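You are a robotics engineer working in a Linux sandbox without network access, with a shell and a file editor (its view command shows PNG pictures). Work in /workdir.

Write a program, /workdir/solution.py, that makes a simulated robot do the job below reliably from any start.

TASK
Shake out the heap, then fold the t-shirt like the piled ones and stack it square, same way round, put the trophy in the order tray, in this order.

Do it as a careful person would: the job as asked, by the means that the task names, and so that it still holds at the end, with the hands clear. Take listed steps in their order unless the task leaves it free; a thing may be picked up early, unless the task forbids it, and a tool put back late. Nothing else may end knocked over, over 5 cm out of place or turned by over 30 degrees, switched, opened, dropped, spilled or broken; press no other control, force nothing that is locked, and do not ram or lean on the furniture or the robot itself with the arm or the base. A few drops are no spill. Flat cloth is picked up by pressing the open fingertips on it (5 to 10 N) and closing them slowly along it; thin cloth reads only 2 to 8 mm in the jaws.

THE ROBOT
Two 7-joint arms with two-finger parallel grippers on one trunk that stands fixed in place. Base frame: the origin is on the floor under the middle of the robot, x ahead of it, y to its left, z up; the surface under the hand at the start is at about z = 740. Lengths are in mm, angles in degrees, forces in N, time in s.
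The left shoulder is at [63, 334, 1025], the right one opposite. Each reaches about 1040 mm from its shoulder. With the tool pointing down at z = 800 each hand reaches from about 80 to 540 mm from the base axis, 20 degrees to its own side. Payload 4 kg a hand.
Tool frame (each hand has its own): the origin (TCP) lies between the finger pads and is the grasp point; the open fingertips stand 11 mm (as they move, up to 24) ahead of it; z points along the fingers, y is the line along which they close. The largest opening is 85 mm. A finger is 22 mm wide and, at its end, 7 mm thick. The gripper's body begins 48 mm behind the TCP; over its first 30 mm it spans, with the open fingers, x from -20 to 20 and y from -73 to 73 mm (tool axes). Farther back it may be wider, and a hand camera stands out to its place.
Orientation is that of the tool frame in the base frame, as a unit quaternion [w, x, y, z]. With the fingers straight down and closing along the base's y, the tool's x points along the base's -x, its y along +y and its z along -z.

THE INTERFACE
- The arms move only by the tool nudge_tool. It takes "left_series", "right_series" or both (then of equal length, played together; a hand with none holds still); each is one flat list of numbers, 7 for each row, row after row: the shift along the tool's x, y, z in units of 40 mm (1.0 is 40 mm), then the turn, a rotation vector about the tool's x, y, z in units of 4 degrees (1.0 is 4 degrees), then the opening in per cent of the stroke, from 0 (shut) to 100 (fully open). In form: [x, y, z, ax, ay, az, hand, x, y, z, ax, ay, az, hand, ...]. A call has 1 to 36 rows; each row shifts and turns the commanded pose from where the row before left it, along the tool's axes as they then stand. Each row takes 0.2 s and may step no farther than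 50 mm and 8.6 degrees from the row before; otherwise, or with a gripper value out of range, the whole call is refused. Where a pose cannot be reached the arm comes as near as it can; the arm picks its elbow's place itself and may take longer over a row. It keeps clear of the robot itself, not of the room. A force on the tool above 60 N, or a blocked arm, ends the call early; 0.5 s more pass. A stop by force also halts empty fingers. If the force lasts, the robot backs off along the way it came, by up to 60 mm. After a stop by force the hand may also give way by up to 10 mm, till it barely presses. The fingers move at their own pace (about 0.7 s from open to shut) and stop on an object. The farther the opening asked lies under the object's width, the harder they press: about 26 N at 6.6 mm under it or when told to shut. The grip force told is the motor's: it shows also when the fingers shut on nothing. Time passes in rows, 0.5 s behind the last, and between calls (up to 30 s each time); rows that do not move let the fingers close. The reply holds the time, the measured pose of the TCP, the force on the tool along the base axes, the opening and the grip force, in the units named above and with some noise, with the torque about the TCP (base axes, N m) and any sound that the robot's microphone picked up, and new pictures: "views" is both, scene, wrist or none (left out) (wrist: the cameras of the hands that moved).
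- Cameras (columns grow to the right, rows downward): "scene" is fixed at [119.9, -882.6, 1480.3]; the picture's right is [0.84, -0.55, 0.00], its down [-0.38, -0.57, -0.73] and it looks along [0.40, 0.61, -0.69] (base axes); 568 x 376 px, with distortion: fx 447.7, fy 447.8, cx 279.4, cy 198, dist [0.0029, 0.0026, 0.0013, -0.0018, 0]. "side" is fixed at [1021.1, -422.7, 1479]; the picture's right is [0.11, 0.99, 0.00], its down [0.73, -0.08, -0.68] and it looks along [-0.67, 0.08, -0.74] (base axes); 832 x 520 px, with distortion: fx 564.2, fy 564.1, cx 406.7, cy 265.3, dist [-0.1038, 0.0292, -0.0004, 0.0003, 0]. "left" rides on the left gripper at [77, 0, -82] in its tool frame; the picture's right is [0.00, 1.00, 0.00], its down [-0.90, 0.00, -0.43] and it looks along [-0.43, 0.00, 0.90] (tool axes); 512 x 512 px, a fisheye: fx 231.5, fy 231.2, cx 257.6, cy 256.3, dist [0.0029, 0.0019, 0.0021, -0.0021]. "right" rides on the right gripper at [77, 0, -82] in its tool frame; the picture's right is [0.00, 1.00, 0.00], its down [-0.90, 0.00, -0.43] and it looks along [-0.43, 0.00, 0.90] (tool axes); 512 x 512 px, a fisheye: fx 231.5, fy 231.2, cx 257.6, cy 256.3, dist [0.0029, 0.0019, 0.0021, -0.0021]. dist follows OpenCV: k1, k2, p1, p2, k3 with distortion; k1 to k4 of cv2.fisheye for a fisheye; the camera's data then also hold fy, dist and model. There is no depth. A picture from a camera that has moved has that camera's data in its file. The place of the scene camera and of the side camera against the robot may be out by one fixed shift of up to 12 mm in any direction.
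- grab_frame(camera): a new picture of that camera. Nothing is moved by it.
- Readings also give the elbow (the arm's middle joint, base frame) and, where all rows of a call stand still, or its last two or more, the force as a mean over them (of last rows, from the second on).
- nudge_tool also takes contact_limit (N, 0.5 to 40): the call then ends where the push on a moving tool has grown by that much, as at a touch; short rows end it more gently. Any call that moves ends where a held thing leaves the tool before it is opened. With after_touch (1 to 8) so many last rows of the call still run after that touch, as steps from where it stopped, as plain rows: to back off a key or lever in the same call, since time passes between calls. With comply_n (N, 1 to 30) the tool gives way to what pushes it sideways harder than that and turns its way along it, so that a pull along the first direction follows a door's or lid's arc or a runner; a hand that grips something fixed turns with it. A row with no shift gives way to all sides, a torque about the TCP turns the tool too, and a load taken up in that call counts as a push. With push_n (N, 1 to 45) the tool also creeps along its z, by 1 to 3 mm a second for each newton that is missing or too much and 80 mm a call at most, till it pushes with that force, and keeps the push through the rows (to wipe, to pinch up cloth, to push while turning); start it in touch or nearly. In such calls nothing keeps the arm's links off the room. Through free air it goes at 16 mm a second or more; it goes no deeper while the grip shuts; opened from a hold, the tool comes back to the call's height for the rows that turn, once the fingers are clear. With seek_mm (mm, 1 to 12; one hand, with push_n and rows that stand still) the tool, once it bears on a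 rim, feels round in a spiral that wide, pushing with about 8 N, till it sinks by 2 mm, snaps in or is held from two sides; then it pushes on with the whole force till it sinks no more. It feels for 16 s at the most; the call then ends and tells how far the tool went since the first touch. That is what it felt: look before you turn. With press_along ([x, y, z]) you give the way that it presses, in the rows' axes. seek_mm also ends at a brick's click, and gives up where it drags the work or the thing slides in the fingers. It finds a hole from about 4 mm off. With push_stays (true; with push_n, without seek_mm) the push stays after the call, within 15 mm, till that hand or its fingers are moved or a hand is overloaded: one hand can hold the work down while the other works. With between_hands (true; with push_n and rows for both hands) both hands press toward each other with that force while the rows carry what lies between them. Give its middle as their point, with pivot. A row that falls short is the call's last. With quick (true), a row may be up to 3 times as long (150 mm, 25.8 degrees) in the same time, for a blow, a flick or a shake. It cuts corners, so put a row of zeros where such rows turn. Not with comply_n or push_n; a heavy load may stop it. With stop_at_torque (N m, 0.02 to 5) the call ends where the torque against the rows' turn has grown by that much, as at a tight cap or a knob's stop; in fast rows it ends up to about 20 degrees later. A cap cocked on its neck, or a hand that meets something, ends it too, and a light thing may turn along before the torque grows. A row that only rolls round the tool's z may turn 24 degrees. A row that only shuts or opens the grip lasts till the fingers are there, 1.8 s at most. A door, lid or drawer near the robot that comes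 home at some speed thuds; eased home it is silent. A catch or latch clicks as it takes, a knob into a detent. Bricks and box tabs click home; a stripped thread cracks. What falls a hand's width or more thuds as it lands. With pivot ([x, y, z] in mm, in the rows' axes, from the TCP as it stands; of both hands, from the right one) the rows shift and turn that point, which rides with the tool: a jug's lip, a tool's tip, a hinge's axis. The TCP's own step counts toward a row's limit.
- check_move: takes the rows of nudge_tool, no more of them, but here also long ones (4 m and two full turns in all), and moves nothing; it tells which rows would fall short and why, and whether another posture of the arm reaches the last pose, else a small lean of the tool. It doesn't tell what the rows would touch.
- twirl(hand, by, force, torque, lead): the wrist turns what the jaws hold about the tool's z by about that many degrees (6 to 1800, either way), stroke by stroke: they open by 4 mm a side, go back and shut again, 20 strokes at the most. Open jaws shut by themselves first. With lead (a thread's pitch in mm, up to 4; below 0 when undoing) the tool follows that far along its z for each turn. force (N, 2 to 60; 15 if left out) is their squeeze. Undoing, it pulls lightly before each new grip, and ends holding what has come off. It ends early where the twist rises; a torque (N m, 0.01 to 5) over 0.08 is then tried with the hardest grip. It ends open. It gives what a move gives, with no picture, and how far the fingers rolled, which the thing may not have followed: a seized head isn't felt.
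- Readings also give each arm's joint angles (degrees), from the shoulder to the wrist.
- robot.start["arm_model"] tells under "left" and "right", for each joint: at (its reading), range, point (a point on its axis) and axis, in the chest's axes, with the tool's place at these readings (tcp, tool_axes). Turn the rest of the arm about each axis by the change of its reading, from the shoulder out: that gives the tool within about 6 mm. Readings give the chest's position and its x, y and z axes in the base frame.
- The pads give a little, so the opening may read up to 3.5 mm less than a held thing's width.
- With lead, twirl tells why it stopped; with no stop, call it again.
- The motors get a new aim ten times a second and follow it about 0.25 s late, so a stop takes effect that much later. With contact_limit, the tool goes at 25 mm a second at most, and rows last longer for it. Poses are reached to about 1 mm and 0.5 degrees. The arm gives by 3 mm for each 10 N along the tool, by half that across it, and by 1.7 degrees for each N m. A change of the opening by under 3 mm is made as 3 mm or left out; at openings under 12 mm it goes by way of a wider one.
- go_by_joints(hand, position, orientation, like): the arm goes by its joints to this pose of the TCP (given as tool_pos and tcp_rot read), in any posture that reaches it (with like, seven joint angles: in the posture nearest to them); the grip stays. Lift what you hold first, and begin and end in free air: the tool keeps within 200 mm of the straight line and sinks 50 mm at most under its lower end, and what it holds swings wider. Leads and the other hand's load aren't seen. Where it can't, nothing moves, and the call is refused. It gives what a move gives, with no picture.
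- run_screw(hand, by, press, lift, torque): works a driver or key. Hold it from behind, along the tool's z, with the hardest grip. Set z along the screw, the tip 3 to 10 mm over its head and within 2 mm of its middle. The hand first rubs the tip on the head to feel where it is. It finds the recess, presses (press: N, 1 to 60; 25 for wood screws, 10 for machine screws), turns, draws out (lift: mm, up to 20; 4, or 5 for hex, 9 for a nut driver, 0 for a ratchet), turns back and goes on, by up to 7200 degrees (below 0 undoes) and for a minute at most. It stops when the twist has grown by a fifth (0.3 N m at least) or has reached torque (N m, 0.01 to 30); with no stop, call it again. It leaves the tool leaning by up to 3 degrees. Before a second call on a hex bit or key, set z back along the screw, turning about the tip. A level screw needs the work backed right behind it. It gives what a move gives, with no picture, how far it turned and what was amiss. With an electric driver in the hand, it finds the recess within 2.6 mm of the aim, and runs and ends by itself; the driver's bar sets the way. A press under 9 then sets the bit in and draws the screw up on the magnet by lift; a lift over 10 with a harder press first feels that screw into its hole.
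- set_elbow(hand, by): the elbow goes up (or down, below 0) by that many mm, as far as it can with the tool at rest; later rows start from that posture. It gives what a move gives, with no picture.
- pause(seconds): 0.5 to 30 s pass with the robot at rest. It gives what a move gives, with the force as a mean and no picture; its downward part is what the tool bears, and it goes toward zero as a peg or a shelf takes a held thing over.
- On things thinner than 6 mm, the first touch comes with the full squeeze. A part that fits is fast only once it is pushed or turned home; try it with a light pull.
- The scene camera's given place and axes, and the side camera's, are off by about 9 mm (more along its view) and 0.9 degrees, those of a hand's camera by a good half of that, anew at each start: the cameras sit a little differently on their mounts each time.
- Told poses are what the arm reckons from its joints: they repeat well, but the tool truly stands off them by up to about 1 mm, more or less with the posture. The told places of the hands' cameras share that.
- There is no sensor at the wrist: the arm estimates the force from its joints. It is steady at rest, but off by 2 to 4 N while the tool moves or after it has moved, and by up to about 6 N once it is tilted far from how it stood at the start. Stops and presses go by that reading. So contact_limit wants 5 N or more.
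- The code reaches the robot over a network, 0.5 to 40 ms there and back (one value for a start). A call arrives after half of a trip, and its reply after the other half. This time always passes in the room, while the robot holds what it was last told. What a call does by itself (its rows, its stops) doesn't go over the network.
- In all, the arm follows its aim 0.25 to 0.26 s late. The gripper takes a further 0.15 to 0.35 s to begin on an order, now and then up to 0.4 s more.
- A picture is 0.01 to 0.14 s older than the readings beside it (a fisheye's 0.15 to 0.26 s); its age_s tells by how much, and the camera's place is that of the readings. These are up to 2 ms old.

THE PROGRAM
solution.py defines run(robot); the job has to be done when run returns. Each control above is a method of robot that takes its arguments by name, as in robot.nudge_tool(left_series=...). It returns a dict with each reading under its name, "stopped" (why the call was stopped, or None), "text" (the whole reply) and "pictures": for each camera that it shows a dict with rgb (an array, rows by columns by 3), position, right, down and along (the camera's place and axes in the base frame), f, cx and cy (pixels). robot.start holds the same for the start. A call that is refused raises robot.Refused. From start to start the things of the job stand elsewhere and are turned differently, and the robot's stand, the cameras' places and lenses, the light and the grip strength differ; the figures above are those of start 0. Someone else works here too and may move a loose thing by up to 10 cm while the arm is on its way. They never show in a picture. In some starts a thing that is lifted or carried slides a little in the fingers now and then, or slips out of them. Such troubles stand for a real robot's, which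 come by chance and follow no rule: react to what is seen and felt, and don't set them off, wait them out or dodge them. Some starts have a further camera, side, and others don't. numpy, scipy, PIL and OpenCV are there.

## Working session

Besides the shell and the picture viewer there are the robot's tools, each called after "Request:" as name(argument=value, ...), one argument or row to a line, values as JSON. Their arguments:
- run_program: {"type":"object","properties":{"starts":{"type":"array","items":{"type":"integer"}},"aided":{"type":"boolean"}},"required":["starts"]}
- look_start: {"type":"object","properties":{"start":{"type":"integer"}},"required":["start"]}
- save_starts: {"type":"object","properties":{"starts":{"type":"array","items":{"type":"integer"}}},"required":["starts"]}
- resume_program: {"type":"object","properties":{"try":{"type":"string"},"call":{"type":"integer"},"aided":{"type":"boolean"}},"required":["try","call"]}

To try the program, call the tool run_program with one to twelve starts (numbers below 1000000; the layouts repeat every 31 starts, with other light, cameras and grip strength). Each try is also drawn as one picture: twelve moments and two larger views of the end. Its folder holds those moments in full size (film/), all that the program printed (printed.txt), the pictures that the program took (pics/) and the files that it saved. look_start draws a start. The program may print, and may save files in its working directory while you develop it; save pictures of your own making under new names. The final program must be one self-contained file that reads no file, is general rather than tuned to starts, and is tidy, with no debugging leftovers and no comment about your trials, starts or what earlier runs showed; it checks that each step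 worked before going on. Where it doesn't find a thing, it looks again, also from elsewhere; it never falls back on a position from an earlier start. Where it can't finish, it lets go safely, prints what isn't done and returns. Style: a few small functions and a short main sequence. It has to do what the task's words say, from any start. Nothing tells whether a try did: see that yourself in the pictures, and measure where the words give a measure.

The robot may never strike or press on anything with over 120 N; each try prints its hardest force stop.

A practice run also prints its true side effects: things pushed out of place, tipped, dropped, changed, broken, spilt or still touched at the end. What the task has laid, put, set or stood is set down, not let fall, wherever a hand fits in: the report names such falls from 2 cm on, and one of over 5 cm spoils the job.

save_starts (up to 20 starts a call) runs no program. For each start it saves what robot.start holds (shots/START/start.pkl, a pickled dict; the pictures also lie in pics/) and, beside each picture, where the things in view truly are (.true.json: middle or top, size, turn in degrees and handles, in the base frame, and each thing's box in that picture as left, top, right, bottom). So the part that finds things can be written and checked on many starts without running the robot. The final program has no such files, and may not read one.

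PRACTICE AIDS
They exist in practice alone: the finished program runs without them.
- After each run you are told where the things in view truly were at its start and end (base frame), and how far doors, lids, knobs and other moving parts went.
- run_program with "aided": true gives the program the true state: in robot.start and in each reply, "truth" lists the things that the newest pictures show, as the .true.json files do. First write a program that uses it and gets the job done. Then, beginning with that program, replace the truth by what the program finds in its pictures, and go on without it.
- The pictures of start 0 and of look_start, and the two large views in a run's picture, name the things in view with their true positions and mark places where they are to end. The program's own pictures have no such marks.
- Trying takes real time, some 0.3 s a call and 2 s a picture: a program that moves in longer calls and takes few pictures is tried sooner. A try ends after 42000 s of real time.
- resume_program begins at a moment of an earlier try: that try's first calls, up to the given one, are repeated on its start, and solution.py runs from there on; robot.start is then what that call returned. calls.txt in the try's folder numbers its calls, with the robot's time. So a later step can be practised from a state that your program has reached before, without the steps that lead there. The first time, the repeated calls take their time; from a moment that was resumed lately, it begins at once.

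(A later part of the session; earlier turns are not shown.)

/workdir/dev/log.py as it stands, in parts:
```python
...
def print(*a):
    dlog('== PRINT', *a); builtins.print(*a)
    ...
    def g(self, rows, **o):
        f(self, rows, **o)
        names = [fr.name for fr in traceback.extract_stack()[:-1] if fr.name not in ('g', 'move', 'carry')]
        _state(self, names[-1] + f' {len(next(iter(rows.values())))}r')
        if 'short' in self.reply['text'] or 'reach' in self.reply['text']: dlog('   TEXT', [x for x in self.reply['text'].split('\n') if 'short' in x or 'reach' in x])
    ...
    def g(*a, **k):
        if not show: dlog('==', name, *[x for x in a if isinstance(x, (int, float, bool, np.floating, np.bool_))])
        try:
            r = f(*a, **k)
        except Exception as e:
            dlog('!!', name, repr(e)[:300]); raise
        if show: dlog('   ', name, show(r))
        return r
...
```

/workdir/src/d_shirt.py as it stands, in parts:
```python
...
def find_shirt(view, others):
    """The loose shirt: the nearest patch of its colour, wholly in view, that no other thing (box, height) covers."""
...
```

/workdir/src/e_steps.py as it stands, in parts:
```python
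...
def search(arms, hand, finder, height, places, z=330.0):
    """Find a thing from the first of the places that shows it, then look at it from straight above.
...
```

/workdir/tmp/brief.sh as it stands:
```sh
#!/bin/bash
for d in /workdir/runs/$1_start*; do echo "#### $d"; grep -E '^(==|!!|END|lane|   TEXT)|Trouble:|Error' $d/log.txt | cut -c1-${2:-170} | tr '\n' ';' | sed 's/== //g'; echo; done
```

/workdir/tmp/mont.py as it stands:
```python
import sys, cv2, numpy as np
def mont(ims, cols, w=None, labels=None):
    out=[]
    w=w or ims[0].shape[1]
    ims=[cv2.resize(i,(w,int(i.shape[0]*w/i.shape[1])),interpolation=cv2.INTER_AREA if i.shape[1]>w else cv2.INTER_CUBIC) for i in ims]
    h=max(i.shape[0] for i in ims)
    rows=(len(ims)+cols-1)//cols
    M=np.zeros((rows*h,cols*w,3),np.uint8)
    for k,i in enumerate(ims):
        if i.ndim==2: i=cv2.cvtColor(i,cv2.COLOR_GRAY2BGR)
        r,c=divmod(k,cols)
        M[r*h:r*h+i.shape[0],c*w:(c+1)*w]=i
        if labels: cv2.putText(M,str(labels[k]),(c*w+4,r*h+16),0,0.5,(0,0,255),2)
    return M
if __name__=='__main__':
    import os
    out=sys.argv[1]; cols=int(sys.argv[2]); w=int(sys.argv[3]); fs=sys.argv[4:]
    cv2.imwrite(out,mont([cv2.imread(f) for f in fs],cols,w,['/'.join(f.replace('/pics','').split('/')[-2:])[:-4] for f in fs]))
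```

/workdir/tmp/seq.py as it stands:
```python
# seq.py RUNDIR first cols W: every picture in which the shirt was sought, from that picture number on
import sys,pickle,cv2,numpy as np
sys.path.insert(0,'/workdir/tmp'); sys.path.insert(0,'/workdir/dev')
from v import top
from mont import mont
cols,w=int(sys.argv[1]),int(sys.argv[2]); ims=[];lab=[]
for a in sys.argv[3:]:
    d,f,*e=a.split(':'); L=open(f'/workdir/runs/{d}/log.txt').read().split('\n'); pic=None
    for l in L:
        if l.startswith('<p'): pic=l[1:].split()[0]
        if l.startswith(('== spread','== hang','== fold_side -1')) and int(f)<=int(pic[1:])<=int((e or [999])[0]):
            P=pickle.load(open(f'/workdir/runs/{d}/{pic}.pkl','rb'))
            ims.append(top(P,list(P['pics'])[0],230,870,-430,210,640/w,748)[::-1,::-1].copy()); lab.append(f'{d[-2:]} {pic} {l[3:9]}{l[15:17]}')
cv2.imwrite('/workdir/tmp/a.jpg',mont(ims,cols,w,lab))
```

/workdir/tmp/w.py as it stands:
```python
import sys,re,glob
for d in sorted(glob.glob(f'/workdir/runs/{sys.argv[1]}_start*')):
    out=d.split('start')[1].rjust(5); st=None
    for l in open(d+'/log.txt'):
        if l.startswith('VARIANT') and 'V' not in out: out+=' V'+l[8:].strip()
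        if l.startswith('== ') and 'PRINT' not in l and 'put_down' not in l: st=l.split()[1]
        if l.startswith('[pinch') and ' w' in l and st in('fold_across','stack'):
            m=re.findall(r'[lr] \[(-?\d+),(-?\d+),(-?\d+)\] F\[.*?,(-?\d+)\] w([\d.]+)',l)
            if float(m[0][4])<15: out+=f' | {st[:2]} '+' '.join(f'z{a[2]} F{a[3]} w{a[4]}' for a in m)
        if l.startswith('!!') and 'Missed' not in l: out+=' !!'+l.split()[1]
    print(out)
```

```bash
cd /workdir && cat > tmp/all.sh <<'E'
#!/bin/bash
cd /workdir; tmp/brief.sh $1 130 | sed 's/fold_side \(-\?1\) \([0-9]*\)\.[0-9]*/fs\1 \2/g; s/shift {[^;]*;/;/; s/!! find_shirt[^;]*;//g; s/put_down;PRINT Trying again[^;]*;//g' ; python3 tmp/cs.py $1 | sed 's/own.*top/top/'; python3 tmp/w.py $1; python3 tmp/nk2.py $1; for d in runs/$1*; do echo -n "${d: -3}" $(grep shoulder $d/log.txt | tr -d a-z) '| '; done; python3 tmp/g.py $1 4 400 pile
E
chmod +x tmp/all.sh; tmp/all.sh 042; grep -B1 "60 N" runs/042_start120/log.txt | cut -c1-400
```

```text
#### /workdir/runs/042_start118
lane [ 552. -109.] collar_x 330.0 left_end 41 ;spread 24;hang_by_hem False;fs-1 325;stroke_in;fs1 325;fold_across;stack;check_stack;take_trophy;near_tray;END OK;
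#### /workdir/runs/042_start119
lane [ 552. -101.] collar_x 330.0 left_end 49 ;spread 24;hang_by_hem True;fs-1 313;stroke_in;fs1 313;!! fold_side Missed('a pinch caught too little cloth');fs1 313;fold_across;stack;check_stack;take_trophy;near_tray;END OK;
#### /workdir/runs/042_start120
lane [552. -90.] collar_x 330.0 left_end 60 ;spread 24;hang_by_hem True;fs-1 320;stroke_in;fs1 320;fold_across;stack;check_stack;take_trophy;near_tray;END OK;
#### /workdir/runs/042_start121
lane [ 552. -139.] collar_x 330.0 left_end 11 ;spread 24;hang_by_hem True;fs-1 312;stroke_in;fs1 312;fold_across;stack;check_stack;take_trophy;near_tray;END OK;
#### /workdir/runs/042_start122
lane [552. -90.] collar_x 330.0 left_end 60 ;spread 24;hang_by_hem False;fs-1 327;fs1 327;stroke_in;fold_across;stack;check_stack;take_trophy;near_tray;END OK;
#### /workdir/runs/042_start123
lane [ 552. -184.] collar_x 330.0 left_end -34 ;spread 24;hang_by_hem False;fs-1 326;stroke_in;fs1 326;stroke_in;fold_across;stack;check_stack;take_trophy;near_tray;END OK;
#### /workdir/runs/042_start126
lane [ 552. -146.] collar_x 330.0 left_end 3 ;spread 24;hang_by_hem False;fs-1 325;stroke_in;fs1 325;fold_across;stack;check_stack;take_trophy;near_tray;END OK;
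#### /workdir/runs/042_start127
lane [ 552. -168.] collar_x 330.0 left_end -18 ;spread 24;hang_by_hem False;fs-1 324;stroke_in;fs1 324;stroke_in;fold_across;stack;check_stack;take_trophy;near_tray;END OK;
#### /workdir/runs/042_start128
lane [552. -90.] collar_x 330.0 left_end 60 ;spread 24;hang_by_hem True;fs-1 320;stroke_in;fs1 320;fold_across;stack;check_stack;!! check_stack Trouble('the shirt does not lie square on the pile');draw_off_pile;put_down;spread 24;spread 24;hang_by_hem True;spread 24;spread 24;spread 24;hang_by_hem False;hang_by_hem True;hang_by_hem False;hang_by_hem False;put_down;PRINT Not done: fold and stack the t-shirt; put the trophy in the order tray (the shirt did not come to lie flat);END OK;
#### /workdir/runs/042_start129
lane [ 552. -101.] collar_x 330.0 left_end 49 ;spread 24;hang_by_hem True;fs-1 317;stroke_in;fs1 317;fold_across;stack;check_stack;take_trophy;near_tray;END OK;
#### /workdir/runs/042_start130
lane [ 552. -223.] collar_x 330.0 left_end -73 ;spread 24;hang_by_hem True;fs-1 316;stroke_in;fs1 316;fold_across;stack;!! stack Missed('a pinch caught too little cloth');stack;check_stack;take_trophy;near_tray;END OK;
#### /workdir/runs/042_start145
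lane [ 552. -189.] collar_x 330.0 left_end -39 ;spread 24;hang_by_hem True;fs-1 322;stroke_in;fs1 322;fold_across;stack;check_stack;take_trophy;near_tray;END OK;
042_start118 [5. 4.]   2.0 sil [-123. -107.] [137. 114.] neck [101.  12.] 9 top 33 0.26
042_start119 [-6. 12.]   1.0 sil [-134. -106.] [136. 106.] neck [93. 10.] 1 top 46 0.26
042_start120 [3. 3.]   0.7 sil [-122. -105.] [136. 111.] neck [104.  -3.] 1 top 34 0.28
042_start121 [-1.  5.]  -3.6 sil [-122. -106.] [136. 108.] neck [107.   5.] 4 top 35 0.27
042_start122 [ 9. -0.]   2.4 sil [-122. -105.] [134.  98.] neck [104.   6.] 1 top 36 0.26
042_start123 [13.  3.]   1.1 sil [-126. -107.] [135. 110.] neck [108.   0.] 1 top 33 0.28
042_start126 [1. 7.]   2.6 sil [-123. -104.] [135. 116.] neck [95. 16.] 7 top 39 0.27
042_start127 [20. -1.]  -0.1 sil [-125. -105.] [134. 100.] neck [115.  -5.] -1 top 33 0.27
042_start128 [-21.   9.]  -3.6 sil [-131. -108.] [136. 102.] neck [87.  7.] 16 top 37 0.27
042_start129 [-7. 12.]   1.5 sil [-120. -106.] [135. 107.] neck [98. 11.] 10 top 38 0.26
042_start130 [-0. 11.]   1.8 sil [-121. -106.] [135. 118.] neck [103.  14.] 1 top 38 0.29
042_start145 [-6.  5.]   1.3 sil [-123. -106.] [135. 115.] neck [100.   4.] 6 top 33 0.28
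  118 | fo z8 F8 w4.1 z8 F7 w5.2 | st z12 F5 w8.1 z12 F5 w7.8
  119 | fo z8 F9 w4.8 z7 F8 w2.9 | st z12 F7 w8.8 z10 F5 w8.8
  120 | fo z9 F8 w5.3 z9 F8 w3.1 | st z12 F6 w6.5 z16 F4 w6.5
  121 | fo z9 F9 w4.0 z8 F8 w3.6 | st z14 F7 w6.0 z11 F5 w6.4
  122 | fo z9 F9 w4.4 z7 F8 w4.8 | st z13 F5 w7.6 z12 F6 w7.1
  123 !!find_shirt | fo z9 F10 w4.3 z7 F8 w3.6 | st z12 F4 w6.8 z12 F6 w6.8
  126 | fo z8 F8 w4.1 z5 F8 w4.8 | st z11 F5 w7.7 z11 F6 w7.2
  127 | fo z8 F8 w3.6 z8 F8 w3.2 | st z10 F4 w6.1 z13 F6 w6.1
  128 | fo z8 F8 w4.4 z8 F8 w3.6 | st z14 F8 w6.8 z14 F8 w6.8 !!check_stack !!find_shirt !!find_shirt !!find_shirt !!find_shirt
  129 | fo z9 F7 w6.5 z7 F8 w4.1 | st z12 F6 w4.8 z13 F6 w5.6
  130 | fo z10 F8 w3.6 z7 F8 w3.6 | st z9 F7 w3.6 z11 F6 w5.6 | st z10 F7 w4.8 z11 F7 w6.4
  145 | fo z9 F7 w6.1 z7 F7 w3.6 | st z10 F6 w6.5 z10 F6 w8.0
042_start118 
   R (c94) 2 -0 | L (c92) 11 3 4 -3 | fold_a a1.5 428x187 sh[93,-93] mid 165 end 144 sk-1 nk0 | stack a1.7 214x187 sh[94,-94] mid 183 end 174 sk3 nk-0 => [104.   8.] pile a-10 y257
042_start119 
   R (c82) 16 6 4 -1 | L (c87) | L (c90) 21 5 3 -1 | fold_a a1.8 434x176 sh[88,-86] mid 167 end 145 sk2 nk-5 | stack a0.9 219x181 sh[89,-89] mid 180 end 174 sk-18 nk-7 => [94.  7.] pile a14 y273
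042_start120 
   R (c95) 14 -2 4 -3 | L (c92) 20 2 -5 -0 | fold_a a5.3 437x187 sh[94,-94] mid 167 end 147 sk4 nk-8 | stack a6.2 222x188 sh[94,-94] mid 184 end 178 sk-4 nk-9 => [109.  -5.] pile a3 y355
042_start121 
   R (c91) 4 -0 | L (c87) 17 1 3 -1 | fold_a a2.3 437x177 sh[86,-88] mid 169 end 148 sk5 nk1 | stack a3.3 217x179 sh[87,-88] mid 178 end 177 sk0 nk2 => [107.  18.] pile a3 y205
042_start122 
   R (c94) 11 5 -3 -2 | L (c92) 12 0 3 -2 | fold_a a3.0 432x178 sh[89,-89] mid 163 end 144 sk0 nk7 | stack a2.7 218x179 sh[89,-89] mid 171 end 170 sk11 nk6 => [107.   7.] pile a1 y300
042_start123 
   R (c92) 8 8 -1 -0 | L (c92) 8 3 3 -2 | fold_a a3.6 433x177 sh[88,-88] mid 162 end 144 sk1 nk4 | stack a6.6 213x178 sh[89,-89] mid 176 end 170 sk-2 nk3 => [110. -14.] pile a-6 y170
042_start126 
   R (merged) -2 2 | L (merged) 11 -2 -4 -0 | fold_a a1.4 429x193 sh[97,-97] mid 172 end 140 sk3 nk-4 | stack a1.2 219x192 sh[96,-96] mid 190 end 182 sk-0 nk-3 => [98.  7.] pile a5 y177
042_start127 
   R (c93) 6 4 | L (c93) 13 3 3 -1 | fold_a a2.5 437x176 sh[88,-88] mid 163 end 151 sk3 nk4 | stack a3.6 218x178 sh[89,-89] mid 175 end 173 sk-4 nk3 => [118.  -5.] pile a10 y206
042_start128 
   R (c96) 9 -4 -2 -3 | L (c89) 5 2 | fold_a a6.0 437x190 sh[95,-95] mid 170 end 135 sk2 nk7 | stack a6.6 227x189 sh[94,-94] mid 186 end 175 sk-2 nk6 => [91.  8.] pile a-26 y309
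042_start129 
   R (c91) 6 2 -1 -1 | L (c92) 14 4 4 0 | fold_a a3.1 441x189 sh[94,-94] mid 167 end 144 sk7 nk2 | stack a3.9 221x185 sh[93,-91] mid 185 end 179 sk-1 nk4 => [102.   9.] pile a-12 y284
042_start130 
   R (c95) 12 2 -2 -0 | L (c91) 10 0 0 -2 | fold_a a3.2 445x194 sh[97,-95] mid 172 end 147 sk9 nk4 | stack a4.2 228x197 sh[97,-93] mid 195 end 189 sk0 nk3 | stack a4.3 222x197 sh[98,-94] mid 196 end 183 sk3 nk3 => [110.  17.] pile a12 y152
042_start145 
   R (merged) 9 -1 2 -1 | L (merged) 13 6 -1 -2 | fold_a a1.6 438x179 sh[90,-90] mid 166 end 148 sk1 nk-10 | stack a2.0 227x185 sh[92,-88] mid 185 end 181 sk-4 nk-7 => [105.  -3.] pile a-7 y149
118 101 86 | 119 | 120 102 91 | 121 99 69 | 122 92 88 | 123 86 108 | 126 82 92 | 127 94 93 | 128 80 | 129 90 80 | 130 106 78 | 145 109 89 | [pinch 7r] t=302.8 real=1395  | l [750,57,5] F[-2,1,1] w28.5 J[24,72,11,32,-11,70,-18] | r [437,119,12] F[-1,0,1] w28.5 J[87,52,36,111,55,-3,-104]
[pinch 5r] t=306.2 real=1461 stopped in row 5 (right hand): the force on the tool passed its limit at 60 N (the readings are from after the stop); the commanded pose is now the measured one | l [752,56,5] F[1,1,0] w2.5 J[24,72,11,32,-11,70,-18] | r [444,122,11] F[4,0,3] w2.8 J[86,52,36,110,55,-4,-104]
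```

View /workdir/tmp/a.jpg

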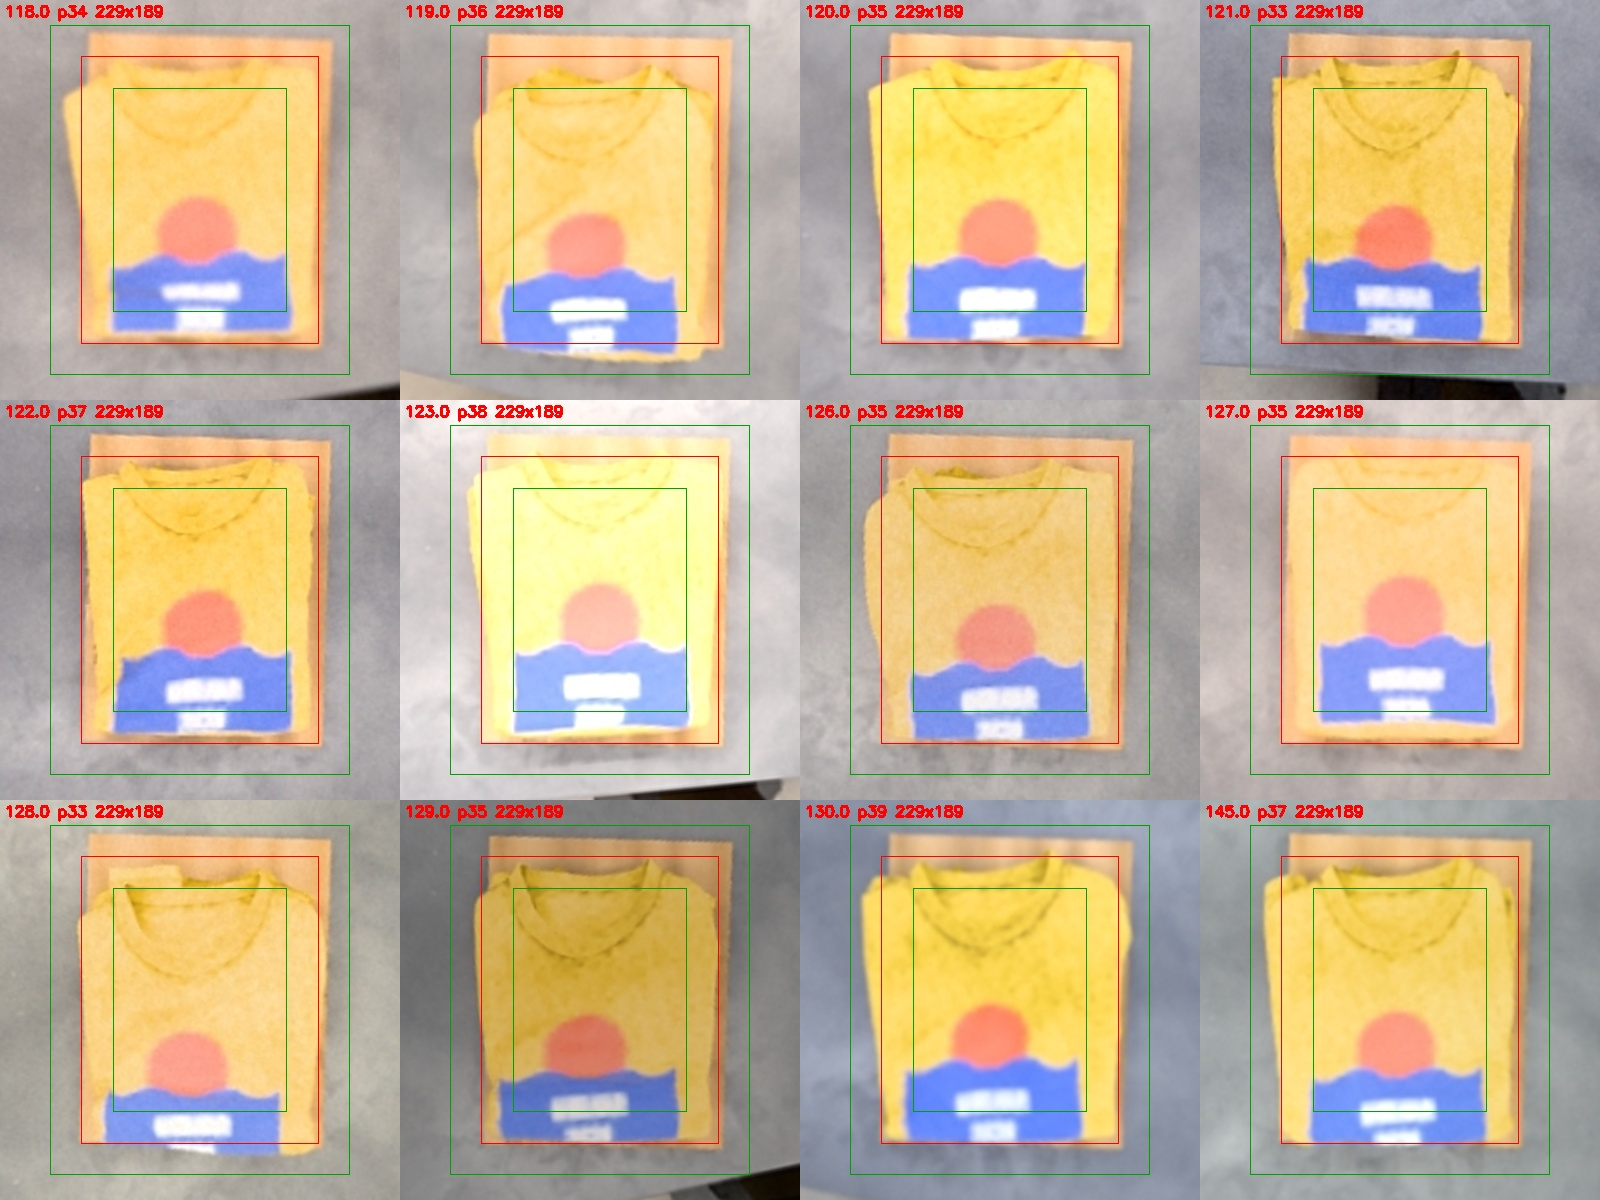

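```bash
cd /workdir && python3 - <<'E'
import glob,re
rows=[]
for d in sorted(sum((glob.glob(f'/workdir/runs/{r}_start*') for r in ('036','037','038','042')),[])):
    L=open(d+'/log.txt').read().split('\n'); side=0
    for i,l in enumerate(L):
        if l.startswith('== '): side=int(l.split()[2]) if 'fold_side' in l else 0
        if side and l.startswith('[pinch 5r]'):
            k=2 if side>0 else 1
            t=lambda s:float(re.search(r't=([\d.]+)',s)[1])
            a,b=L[i-1].split('|')[k],l.split('|')[k]
            J=eval(a.split('J')[1]); rows.append((side,J[5],d[-3:],f'{t(l)-t(L[i-1]):.1f}s',a.split()[1],*b.split()[1:],'STOP' if 'stopped' in l else ''))
for r in sorted(rows): print(*r)
E
python3 tmp/seq.py 5 340 042_start128:38
```

```text
-1 17 115 2.7s [449,-301,13] [455,-304,11] F[-2,2,6] w3.2 J[78,60,18,78,32,17,-72] 
-1 17 118 6.4s [450,-297,14] [456,-301,11] F[-1,1,8] w2.2 J[78,60,19,78,33,17,-74] 
-1 17 126 2.9s [436,-328,12] [445,-335,10] F[1,1,9] w3.1 J[79,62,20,74,28,17,-68] 
-1 17 t45 2.4s [436,-276,13] [437,-276,13] F[-3,2,4] w2.5 J[80,58,20,84,34,17,-78] 
-1 17 t49 2.7s [439,-306,13] [446,-311,9] F[-1,1,7] w2.0 J[78,60,19,77,32,18,-72] 
-1 17 t82 2.7s [443,-299,13] [447,-302,10] F[-1,2,7] w2.0 J[78,60,19,79,32,17,-73] 
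-1 18 106 3.0s [447,-368,14] [452,-372,11] F[-2,0,7] w2.0 J[74,64,11,68,44,19,-75] 
-1 18 111 2.3s [442,-299,14] [447,-302,11] F[1,4,8] w1.9 J[78,60,18,79,34,17,-76] 
-1 18 113 6.3s [449,-279,13] [455,-282,11] F[1,5,8] w5.2 J[77,58,16,81,39,18,-80] 
-1 18 129 2.3s [449,-298,13] [455,-300,12] F[0,4,7] w2.0 J[77,59,17,78,35,18,-75] 
-1 18 130 6.3s [451,-414,14] [460,-422,12] F[-4,1,7] w2.0 J[73,68,9,59,43,19,-69] 
-1 18 t48 3.5s [443,-276,12] [448,-280,10] F[-2,1,8] w3.2 J[78,58,18,82,35,18,-77] 
-1 18 t87 6.3s [445,-290,13] [454,-294,10] F[0,0,9] w3.6 J[77,59,16,79,38,18,-79] 
-1 18 t88 2.3s [446,-304,13] [454,-308,11] F[1,0,8] w2.2 J[78,60,18,77,32,18,-72] 
-1 18 t88 2.7s [441,-297,13] [448,-301,10] F[1,-1,10] w3.2 J[78,60,17,78,36,19,-76] 
-1 18 t89 6.3s [449,-279,13] [455,-282,10] F[-1,4,7] w2.9 J[76,58,16,80,39,19,-79] 
-1 18 t97 6.3s [451,-289,13] [459,-292,11] F[1,0,9] w3.0 J[76,59,16,79,40,18,-79] 
-1 19 101 2.9s [444,-358,13] [451,-364,11] F[1,4,7] w3.6 J[74,63,10,69,46,20,-77] 
-1 19 102 2.5s [451,-288,14] [458,-292,10] F[-1,1,7] w1.9 J[75,59,15,79,40,19,-80] 
-1 19 104 2.3s [455,-344,13] [461,-349,11] F[-1,2,7] w2.0 J[73,62,10,71,45,20,-76] 
-1 19 107 6.4s [459,-259,13] [466,-262,10] F[0,2,8] w5.6 J[76,58,18,82,36,18,-78] 
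-1 19 109 2.5s [451,-376,14] [456,-380,11] F[-1,0,6] w2.0 J[74,65,10,67,46,19,-75] 
-1 19 110 6.3s [457,-276,13] [462,-279,11] F[-1,3,6] w3.7 J[75,58,15,80,38,19,-78] 
-1 19 119 6.3s [441,-291,12] [448,-296,10] F[-1,0,8] w2.9 J[77,59,16,79,38,18,-78] 
-1 19 120 2.5s [448,-280,13] [453,-283,11] F[-2,1,5] w2.5 J[76,58,15,81,40,18,-80] 
-1 19 123 6.3s [443,-370,13] [451,-376,11] F[0,1,9] w2.9 J[74,64,10,67,44,20,-75] 
-1 19 127 2.5s [441,-364,13] [448,-369,10] F[1,1,6] w2.2 J[74,64,10,69,47,20,-77] 
-1 19 128 6.3s [451,-275,13] [459,-280,10] F[-2,0,8] w3.6 J[76,58,15,80,40,20,-80] 
-1 19 t79 2.7s [436,-286,13] [439,-288,11] F[-3,3,5] w2.0 J[78,58,16,81,42,19,-83] 
-1 19 t87 2.1s [447,-302,14] [453,-305,11] F[0,-1,7] w2.9 J[76,60,15,78,38,19,-77] 
-1 19 t90 2.5s [448,-335,13] [456,-341,10] F[0,4,7] w2.7 J[74,62,12,72,44,20,-77] 
-1 19 t91 2.5s [448,-280,13] [456,-284,9] F[2,4,7] w2.3 J[76,59,15,80,39,19,-79] 
-1 19 t96 3.2s [445,-358,13] [450,-362,11] F[-1,3,6] w4.0 J[74,63,10,70,46,19,-77] 
-1 19 t98 2.7s [437,-277,13] [442,-280,10] F[-2,0,6] w2.4 J[77,58,16,82,42,19,-84] 
-1 20 108 2.3s [450,-345,13] [459,-349,11] F[0,0,10] w3.2 J[74,62,11,71,46,20,-78] 
-1 20 109 6.3s [477,-396,15] [483,-401,12] F[-1,2,7] w2.9 J[69,68,4,60,48,21,-70] 
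-1 20 112 2.1s [458,-295,13] [464,-299,12] F[0,1,10] w2.0 J[73,59,12,77,44,20,-81] 
-1 20 114 2.7s [460,-383,13] [465,-386,11] F[-1,3,7] w3.2 J[72,66,8,64,46,20,-73] 
-1 20 115 6.3s [450,-319,13] [457,-324,11] F[-2,3,7] w4.0 J[74,61,11,75,46,19,-81] 
-1 20 116 2.3s [452,-300,14] [460,-302,9] F[1,4,7] w2.4 J[74,60,12,78,46,20,-82] 
-1 20 121 2.4s [447,-328,14] [454,-332,11] F[1,1,8] w2.4 J[74,61,11,74,48,19,-82] 
-1 20 122 2.3s [444,-275,13] [451,-278,11] F[0,2,7] w2.8 J[76,58,15,81,41,20,-82] 
-1 20 145 2.7s [447,-376,13] [452,-380,11] F[-2,3,6] w2.5 J[74,64,9,67,49,20,-78] 
-1 20 t44 6.3s [444,-365,13] [450,-369,11] F[-2,2,6] w3.5 J[74,64,9,68,47,21,-78] 
-1 20 t57 2.5s [467,-294,13] [472,-296,10] F[0,2,8] w3.1 J[72,59,12,77,43,20,-79] 
-1 20 t59 2.3s [449,-325,13] [453,-326,11] F[-1,3,6] w1.5 J[74,61,11,75,46,20,-80] 
-1 20 t80 2.7s [453,-307,15] [457,-311,11] F[-1,2,5] w2.1 J[73,60,10,76,47,20,-82] 
-1 20 t81 2.6s [475,-287,13] [478,-288,12] F[-1,4,6] w1.6 J[71,59,11,78,43,20,-79] 
-1 20 t84 2.9s [449,-325,13] [453,-328,10] F[-3,2,5] w1.9 J[74,61,11,74,46,20,-80] 
-1 20 t96 3.4s [446,-358,13] [453,-362,11] F[1,3,7] w3.1 J[74,63,10,69,45,20,-76] 
-1 20 t99 6.3s [457,-411,14] [469,-421,11] F[0,2,9] w2.9 J[73,69,9,57,42,20,-68] 
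-1 22 103 2.7s [496,-280,12] [503,-285,9] F[-1,2,6] w2.4 J[67,60,8,75,46,22,-78] 
1 -25 109 2.9s [449,0,13] [454,1,9] F[2,-1,9] w0.0 J[84,53,48,128,34,-26,-76] 
1 -25 109 3.0s [444,2,12] [449,3,9] F[0,-2,9] w1.7 J[86,54,50,128,39,-26,-81] 
1 -25 109 3.0s [458,5,13] [463,6,9] F[0,-1,9] w2.0 J[84,54,49,126,40,-25,-81] 
1 -25 130 2.4s [438,-25,12] [443,-23,9] F[-4,-2,7] w2.4 J[77,48,38,133,15,-25,-53] 
1 -25 t96 6.4s [445,11,12] [451,11,9] F[0,0,9] w2.9 J[88,55,51,127,41,-24,-86] 
1 -24 106 2.7s [449,7,13] [453,7,10] F[1,-2,8] w2.7 J[85,53,48,127,37,-24,-79] 
1 -24 114 2.3s [452,-24,13] [455,-23,10] F[0,-3,7] w2.1 J[66,45,25,131,-3,-24,-30] 
1 -24 145 6.3s [449,12,12] [453,14,8] F[-1,-1,7] w2.9 J[85,53,48,126,38,-24,-81] 
1 -24 t99 2.7s [440,-17,12] [445,-13,9] F[-1,-1,8] w2.0 J[77,48,37,132,16,-25,-54] 
1 -23 101 2.5s [449,17,12] [454,19,8] F[-3,-5,3] w2.0 J[86,54,48,126,38,-23,-81] 
1 -23 108 3.1s [442,19,12] [446,20,10] F[-2,-1,8] w3.2 J[88,54,50,126,41,-23,-86] 
1 -23 123 2.5s [444,-12,12] [447,-11,10] F[-2,0,6] w2.3 J[75,47,34,131,11,-24,-49] 
1 -23 127 2.6s [447,20,13] [451,22,10] F[-1,-2,8] w2.2 J[87,54,49,126,40,-24,-84] 
1 -22 109 2.5s [443,-1,12] [448,0,10] F[2,-1,10] w0.3 J[80,50,40,129,20,-23,-60] 
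1 -22 t44 2.3s [441,-4,12] [442,-3,11] F[-4,-2,5] w2.0 J[79,48,38,130,17,-22,-57] 
1 -22 t96 6.3s [447,28,12] [452,29,10] F[-1,0,9] w3.1 J[87,54,48,124,41,-21,-85] 
1 -19 121 2.3s [456,41,12] [458,42,10] F[-3,-1,6] w3.2 J[87,54,48,122,47,-19,-92] 
1 -19 126 2.5s [442,39,13] [447,41,10] F[1,-2,8] w1.7 J[88,54,47,123,41,-20,-87] 
1 -19 t59 2.9s [465,32,13] [469,34,9] F[-6,-1,5] w2.4 J[84,54,47,122,43,-20,-87] 
1 -19 t59 3.3s [466,40,13] [470,41,9] F[-3,-1,4] w0.0 J[84,54,46,121,43,-19,-87] 
1 -17 104 3.3s [439,50,13] [444,51,8] F[-2,-2,6] w2.4 J[89,54,47,122,43,-18,-90] 
1 -15 115 2.7s [443,66,12] [447,67,8] F[-5,0,5] w2.0 J[89,54,46,119,46,-15,-94] 
1 -15 t87 2.7s [436,61,14] [439,62,10] F[-2,-1,6] w3.1 J[89,53,45,120,44,-15,-92] 
1 -15 t90 6.4s [442,67,12] [449,72,9] F[-4,3,7] w2.3 J[90,55,48,119,50,-17,-98] 
1 -14 115 2.7s [447,69,12] [453,70,10] F[-2,0,8] w3.2 J[88,54,45,118,46,-13,-94] 
1 -14 t80 6.3s [442,72,12] [447,73,9] F[-1,-3,7] w2.1 J[89,54,46,118,48,-14,-97] 
1 -13 116 2.6s [447,82,13] [451,84,9] F[-1,0,6] w2.4 J[88,54,44,116,50,-13,-98] 
1 -13 t88 2.3s [433,62,12] [433,61,12] F[-1,0,8] w2.5 J[88,51,42,121,35,-13,-83] 
1 -12 119 2.5s [448,84,14] [451,85,11] F[-2,-1,5] w0.0 J[88,53,43,116,48,-12,-96] 
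1 -12 119 6.3s [448,79,13] [453,80,9] F[-2,-1,7] w2.4 J[88,54,44,116,48,-13,-96] 
1 -11 t91 6.3s [446,86,13] [453,87,10] F[0,-6,8] w3.2 J[88,54,44,115,50,-11,-98] 
1 -10 102 2.1s [468,79,13] [475,81,9] F[0,-1,9] w2.4 J[84,54,42,114,48,-11,-94] 
1 -10 122 2.9s [445,94,12] [451,94,11] F[0,-2,8] w2.1 J[87,53,41,114,51,-9,-99] 
1 -10 t49 2.5s [439,91,13] [443,94,9] F[-2,-1,6] w0.0 J[90,54,44,115,57,-11,-107] 
1 -10 t84 2.5s [476,76,12] [481,78,9] F[-2,-3,6] w1.7 J[81,53,39,113,46,-10,-90] 
1 -10 t88 3.4s [432,94,13] [435,95,10] F[-3,0,6] w0.7 J[90,54,44,116,52,-10,-103] 
1 -9 118 2.4s [453,87,12] [458,89,8] F[-2,-1,8] w1.9 J[86,53,41,114,50,-10,-98] 
1 -9 t82 2.6s [428,100,12] [435,101,8] F[0,-2,7] w1.5 J[91,55,45,115,58,-11,-109] 
1 -9 t87 3.1s [453,85,12] [457,87,9] F[-2,-1,6] w2.3 J[85,53,41,114,48,-10,-95] 
1 -8 107 2.9s [465,94,13] [470,96,10] F[-2,0,6] w2.4 J[83,53,39,112,49,-9,-95] 
1 -8 111 2.3s [430,85,13] [432,87,10] F[-2,0,8] w1.9 J[87,51,38,117,28,-8,-76] 
1 -8 112 2.1s [435,102,13] [442,105,9] F[-1,0,9] w2.0 J[89,54,42,113,55,-9,-105] 
1 -8 129 6.3s [437,97,12] [444,99,9] F[0,-2,8] w2.4 J[88,53,42,114,52,-9,-102] 
1 -8 t48 2.2s [440,99,12] [444,100,9] F[0,1,7] w1.6 J[89,54,42,114,54,-8,-103] 
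1 -8 t49 2.3s [434,85,12] [438,87,9] F[-1,-1,7] w2.0 J[86,51,38,116,26,-8,-74] 
1 -6 113 4.1s [455,106,13] [464,109,11] F[1,-2,2] w2.0 J[84,53,38,110,51,-6,-98] STOP
1 -6 128 6.3s [435,109,13] [441,112,9] F[1,-1,9] w3.2 J[89,54,41,112,57,-7,-107] 
1 -6 t57 3.0s [456,103,12] [462,104,8] F[-1,-3,7] w2.0 J[84,53,37,111,49,-6,-95] 
1 -5 t89 2.8s [441,109,12] [447,110,8] F[0,-2,7] w3.6 J[87,53,38,111,54,-5,-104] 
1 -4 t81 6.3s [456,114,12] [459,117,9] F[-1,1,6] w1.6 J[83,52,36,109,49,-4,-96] 
1 -4 t97 6.3s [452,114,12] [457,115,9] F[-2,0,8] w2.3 J[84,53,36,110,50,-4,-98] 
1 -4 t98 6.4s [456,115,12] [461,117,9] F[-2,-1,7] w1.7 J[84,53,36,109,50,-4,-97] 
1 -3 120 3.4s [437,119,12] [444,122,11] F[4,0,3] w2.8 J[86,52,36,110,55,-4,-104] STOP
1 -3 t98 3.0s [453,117,12] [457,119,9] F[-2,-2,6] w0.0 J[84,53,35,109,50,-3,-97] 
1 -2 110 2.9s [453,118,12] [461,119,9] F[-1,0,7] w2.2 J[83,53,36,109,50,-4,-97] 
1 -1 t45 2.3s [462,126,12] [469,129,8] F[-2,1,7] w0.0 J[81,53,33,106,48,-2,-95] 
1 -1 t79 2.7s [478,122,12] [482,122,9] F[-5,2,4] w1.7 J[79,52,32,106,50,-1,-95] 
1 0 103 2.5s [516,113,13] [521,116,9] F[-1,0,8] w2.8 J[71,52,27,102,55,0,-94] 
1 0 t45 6.3s [470,121,12] [476,124,9] F[-1,2,8] w1.9 J[79,52,31,106,50,0,-94] 
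```

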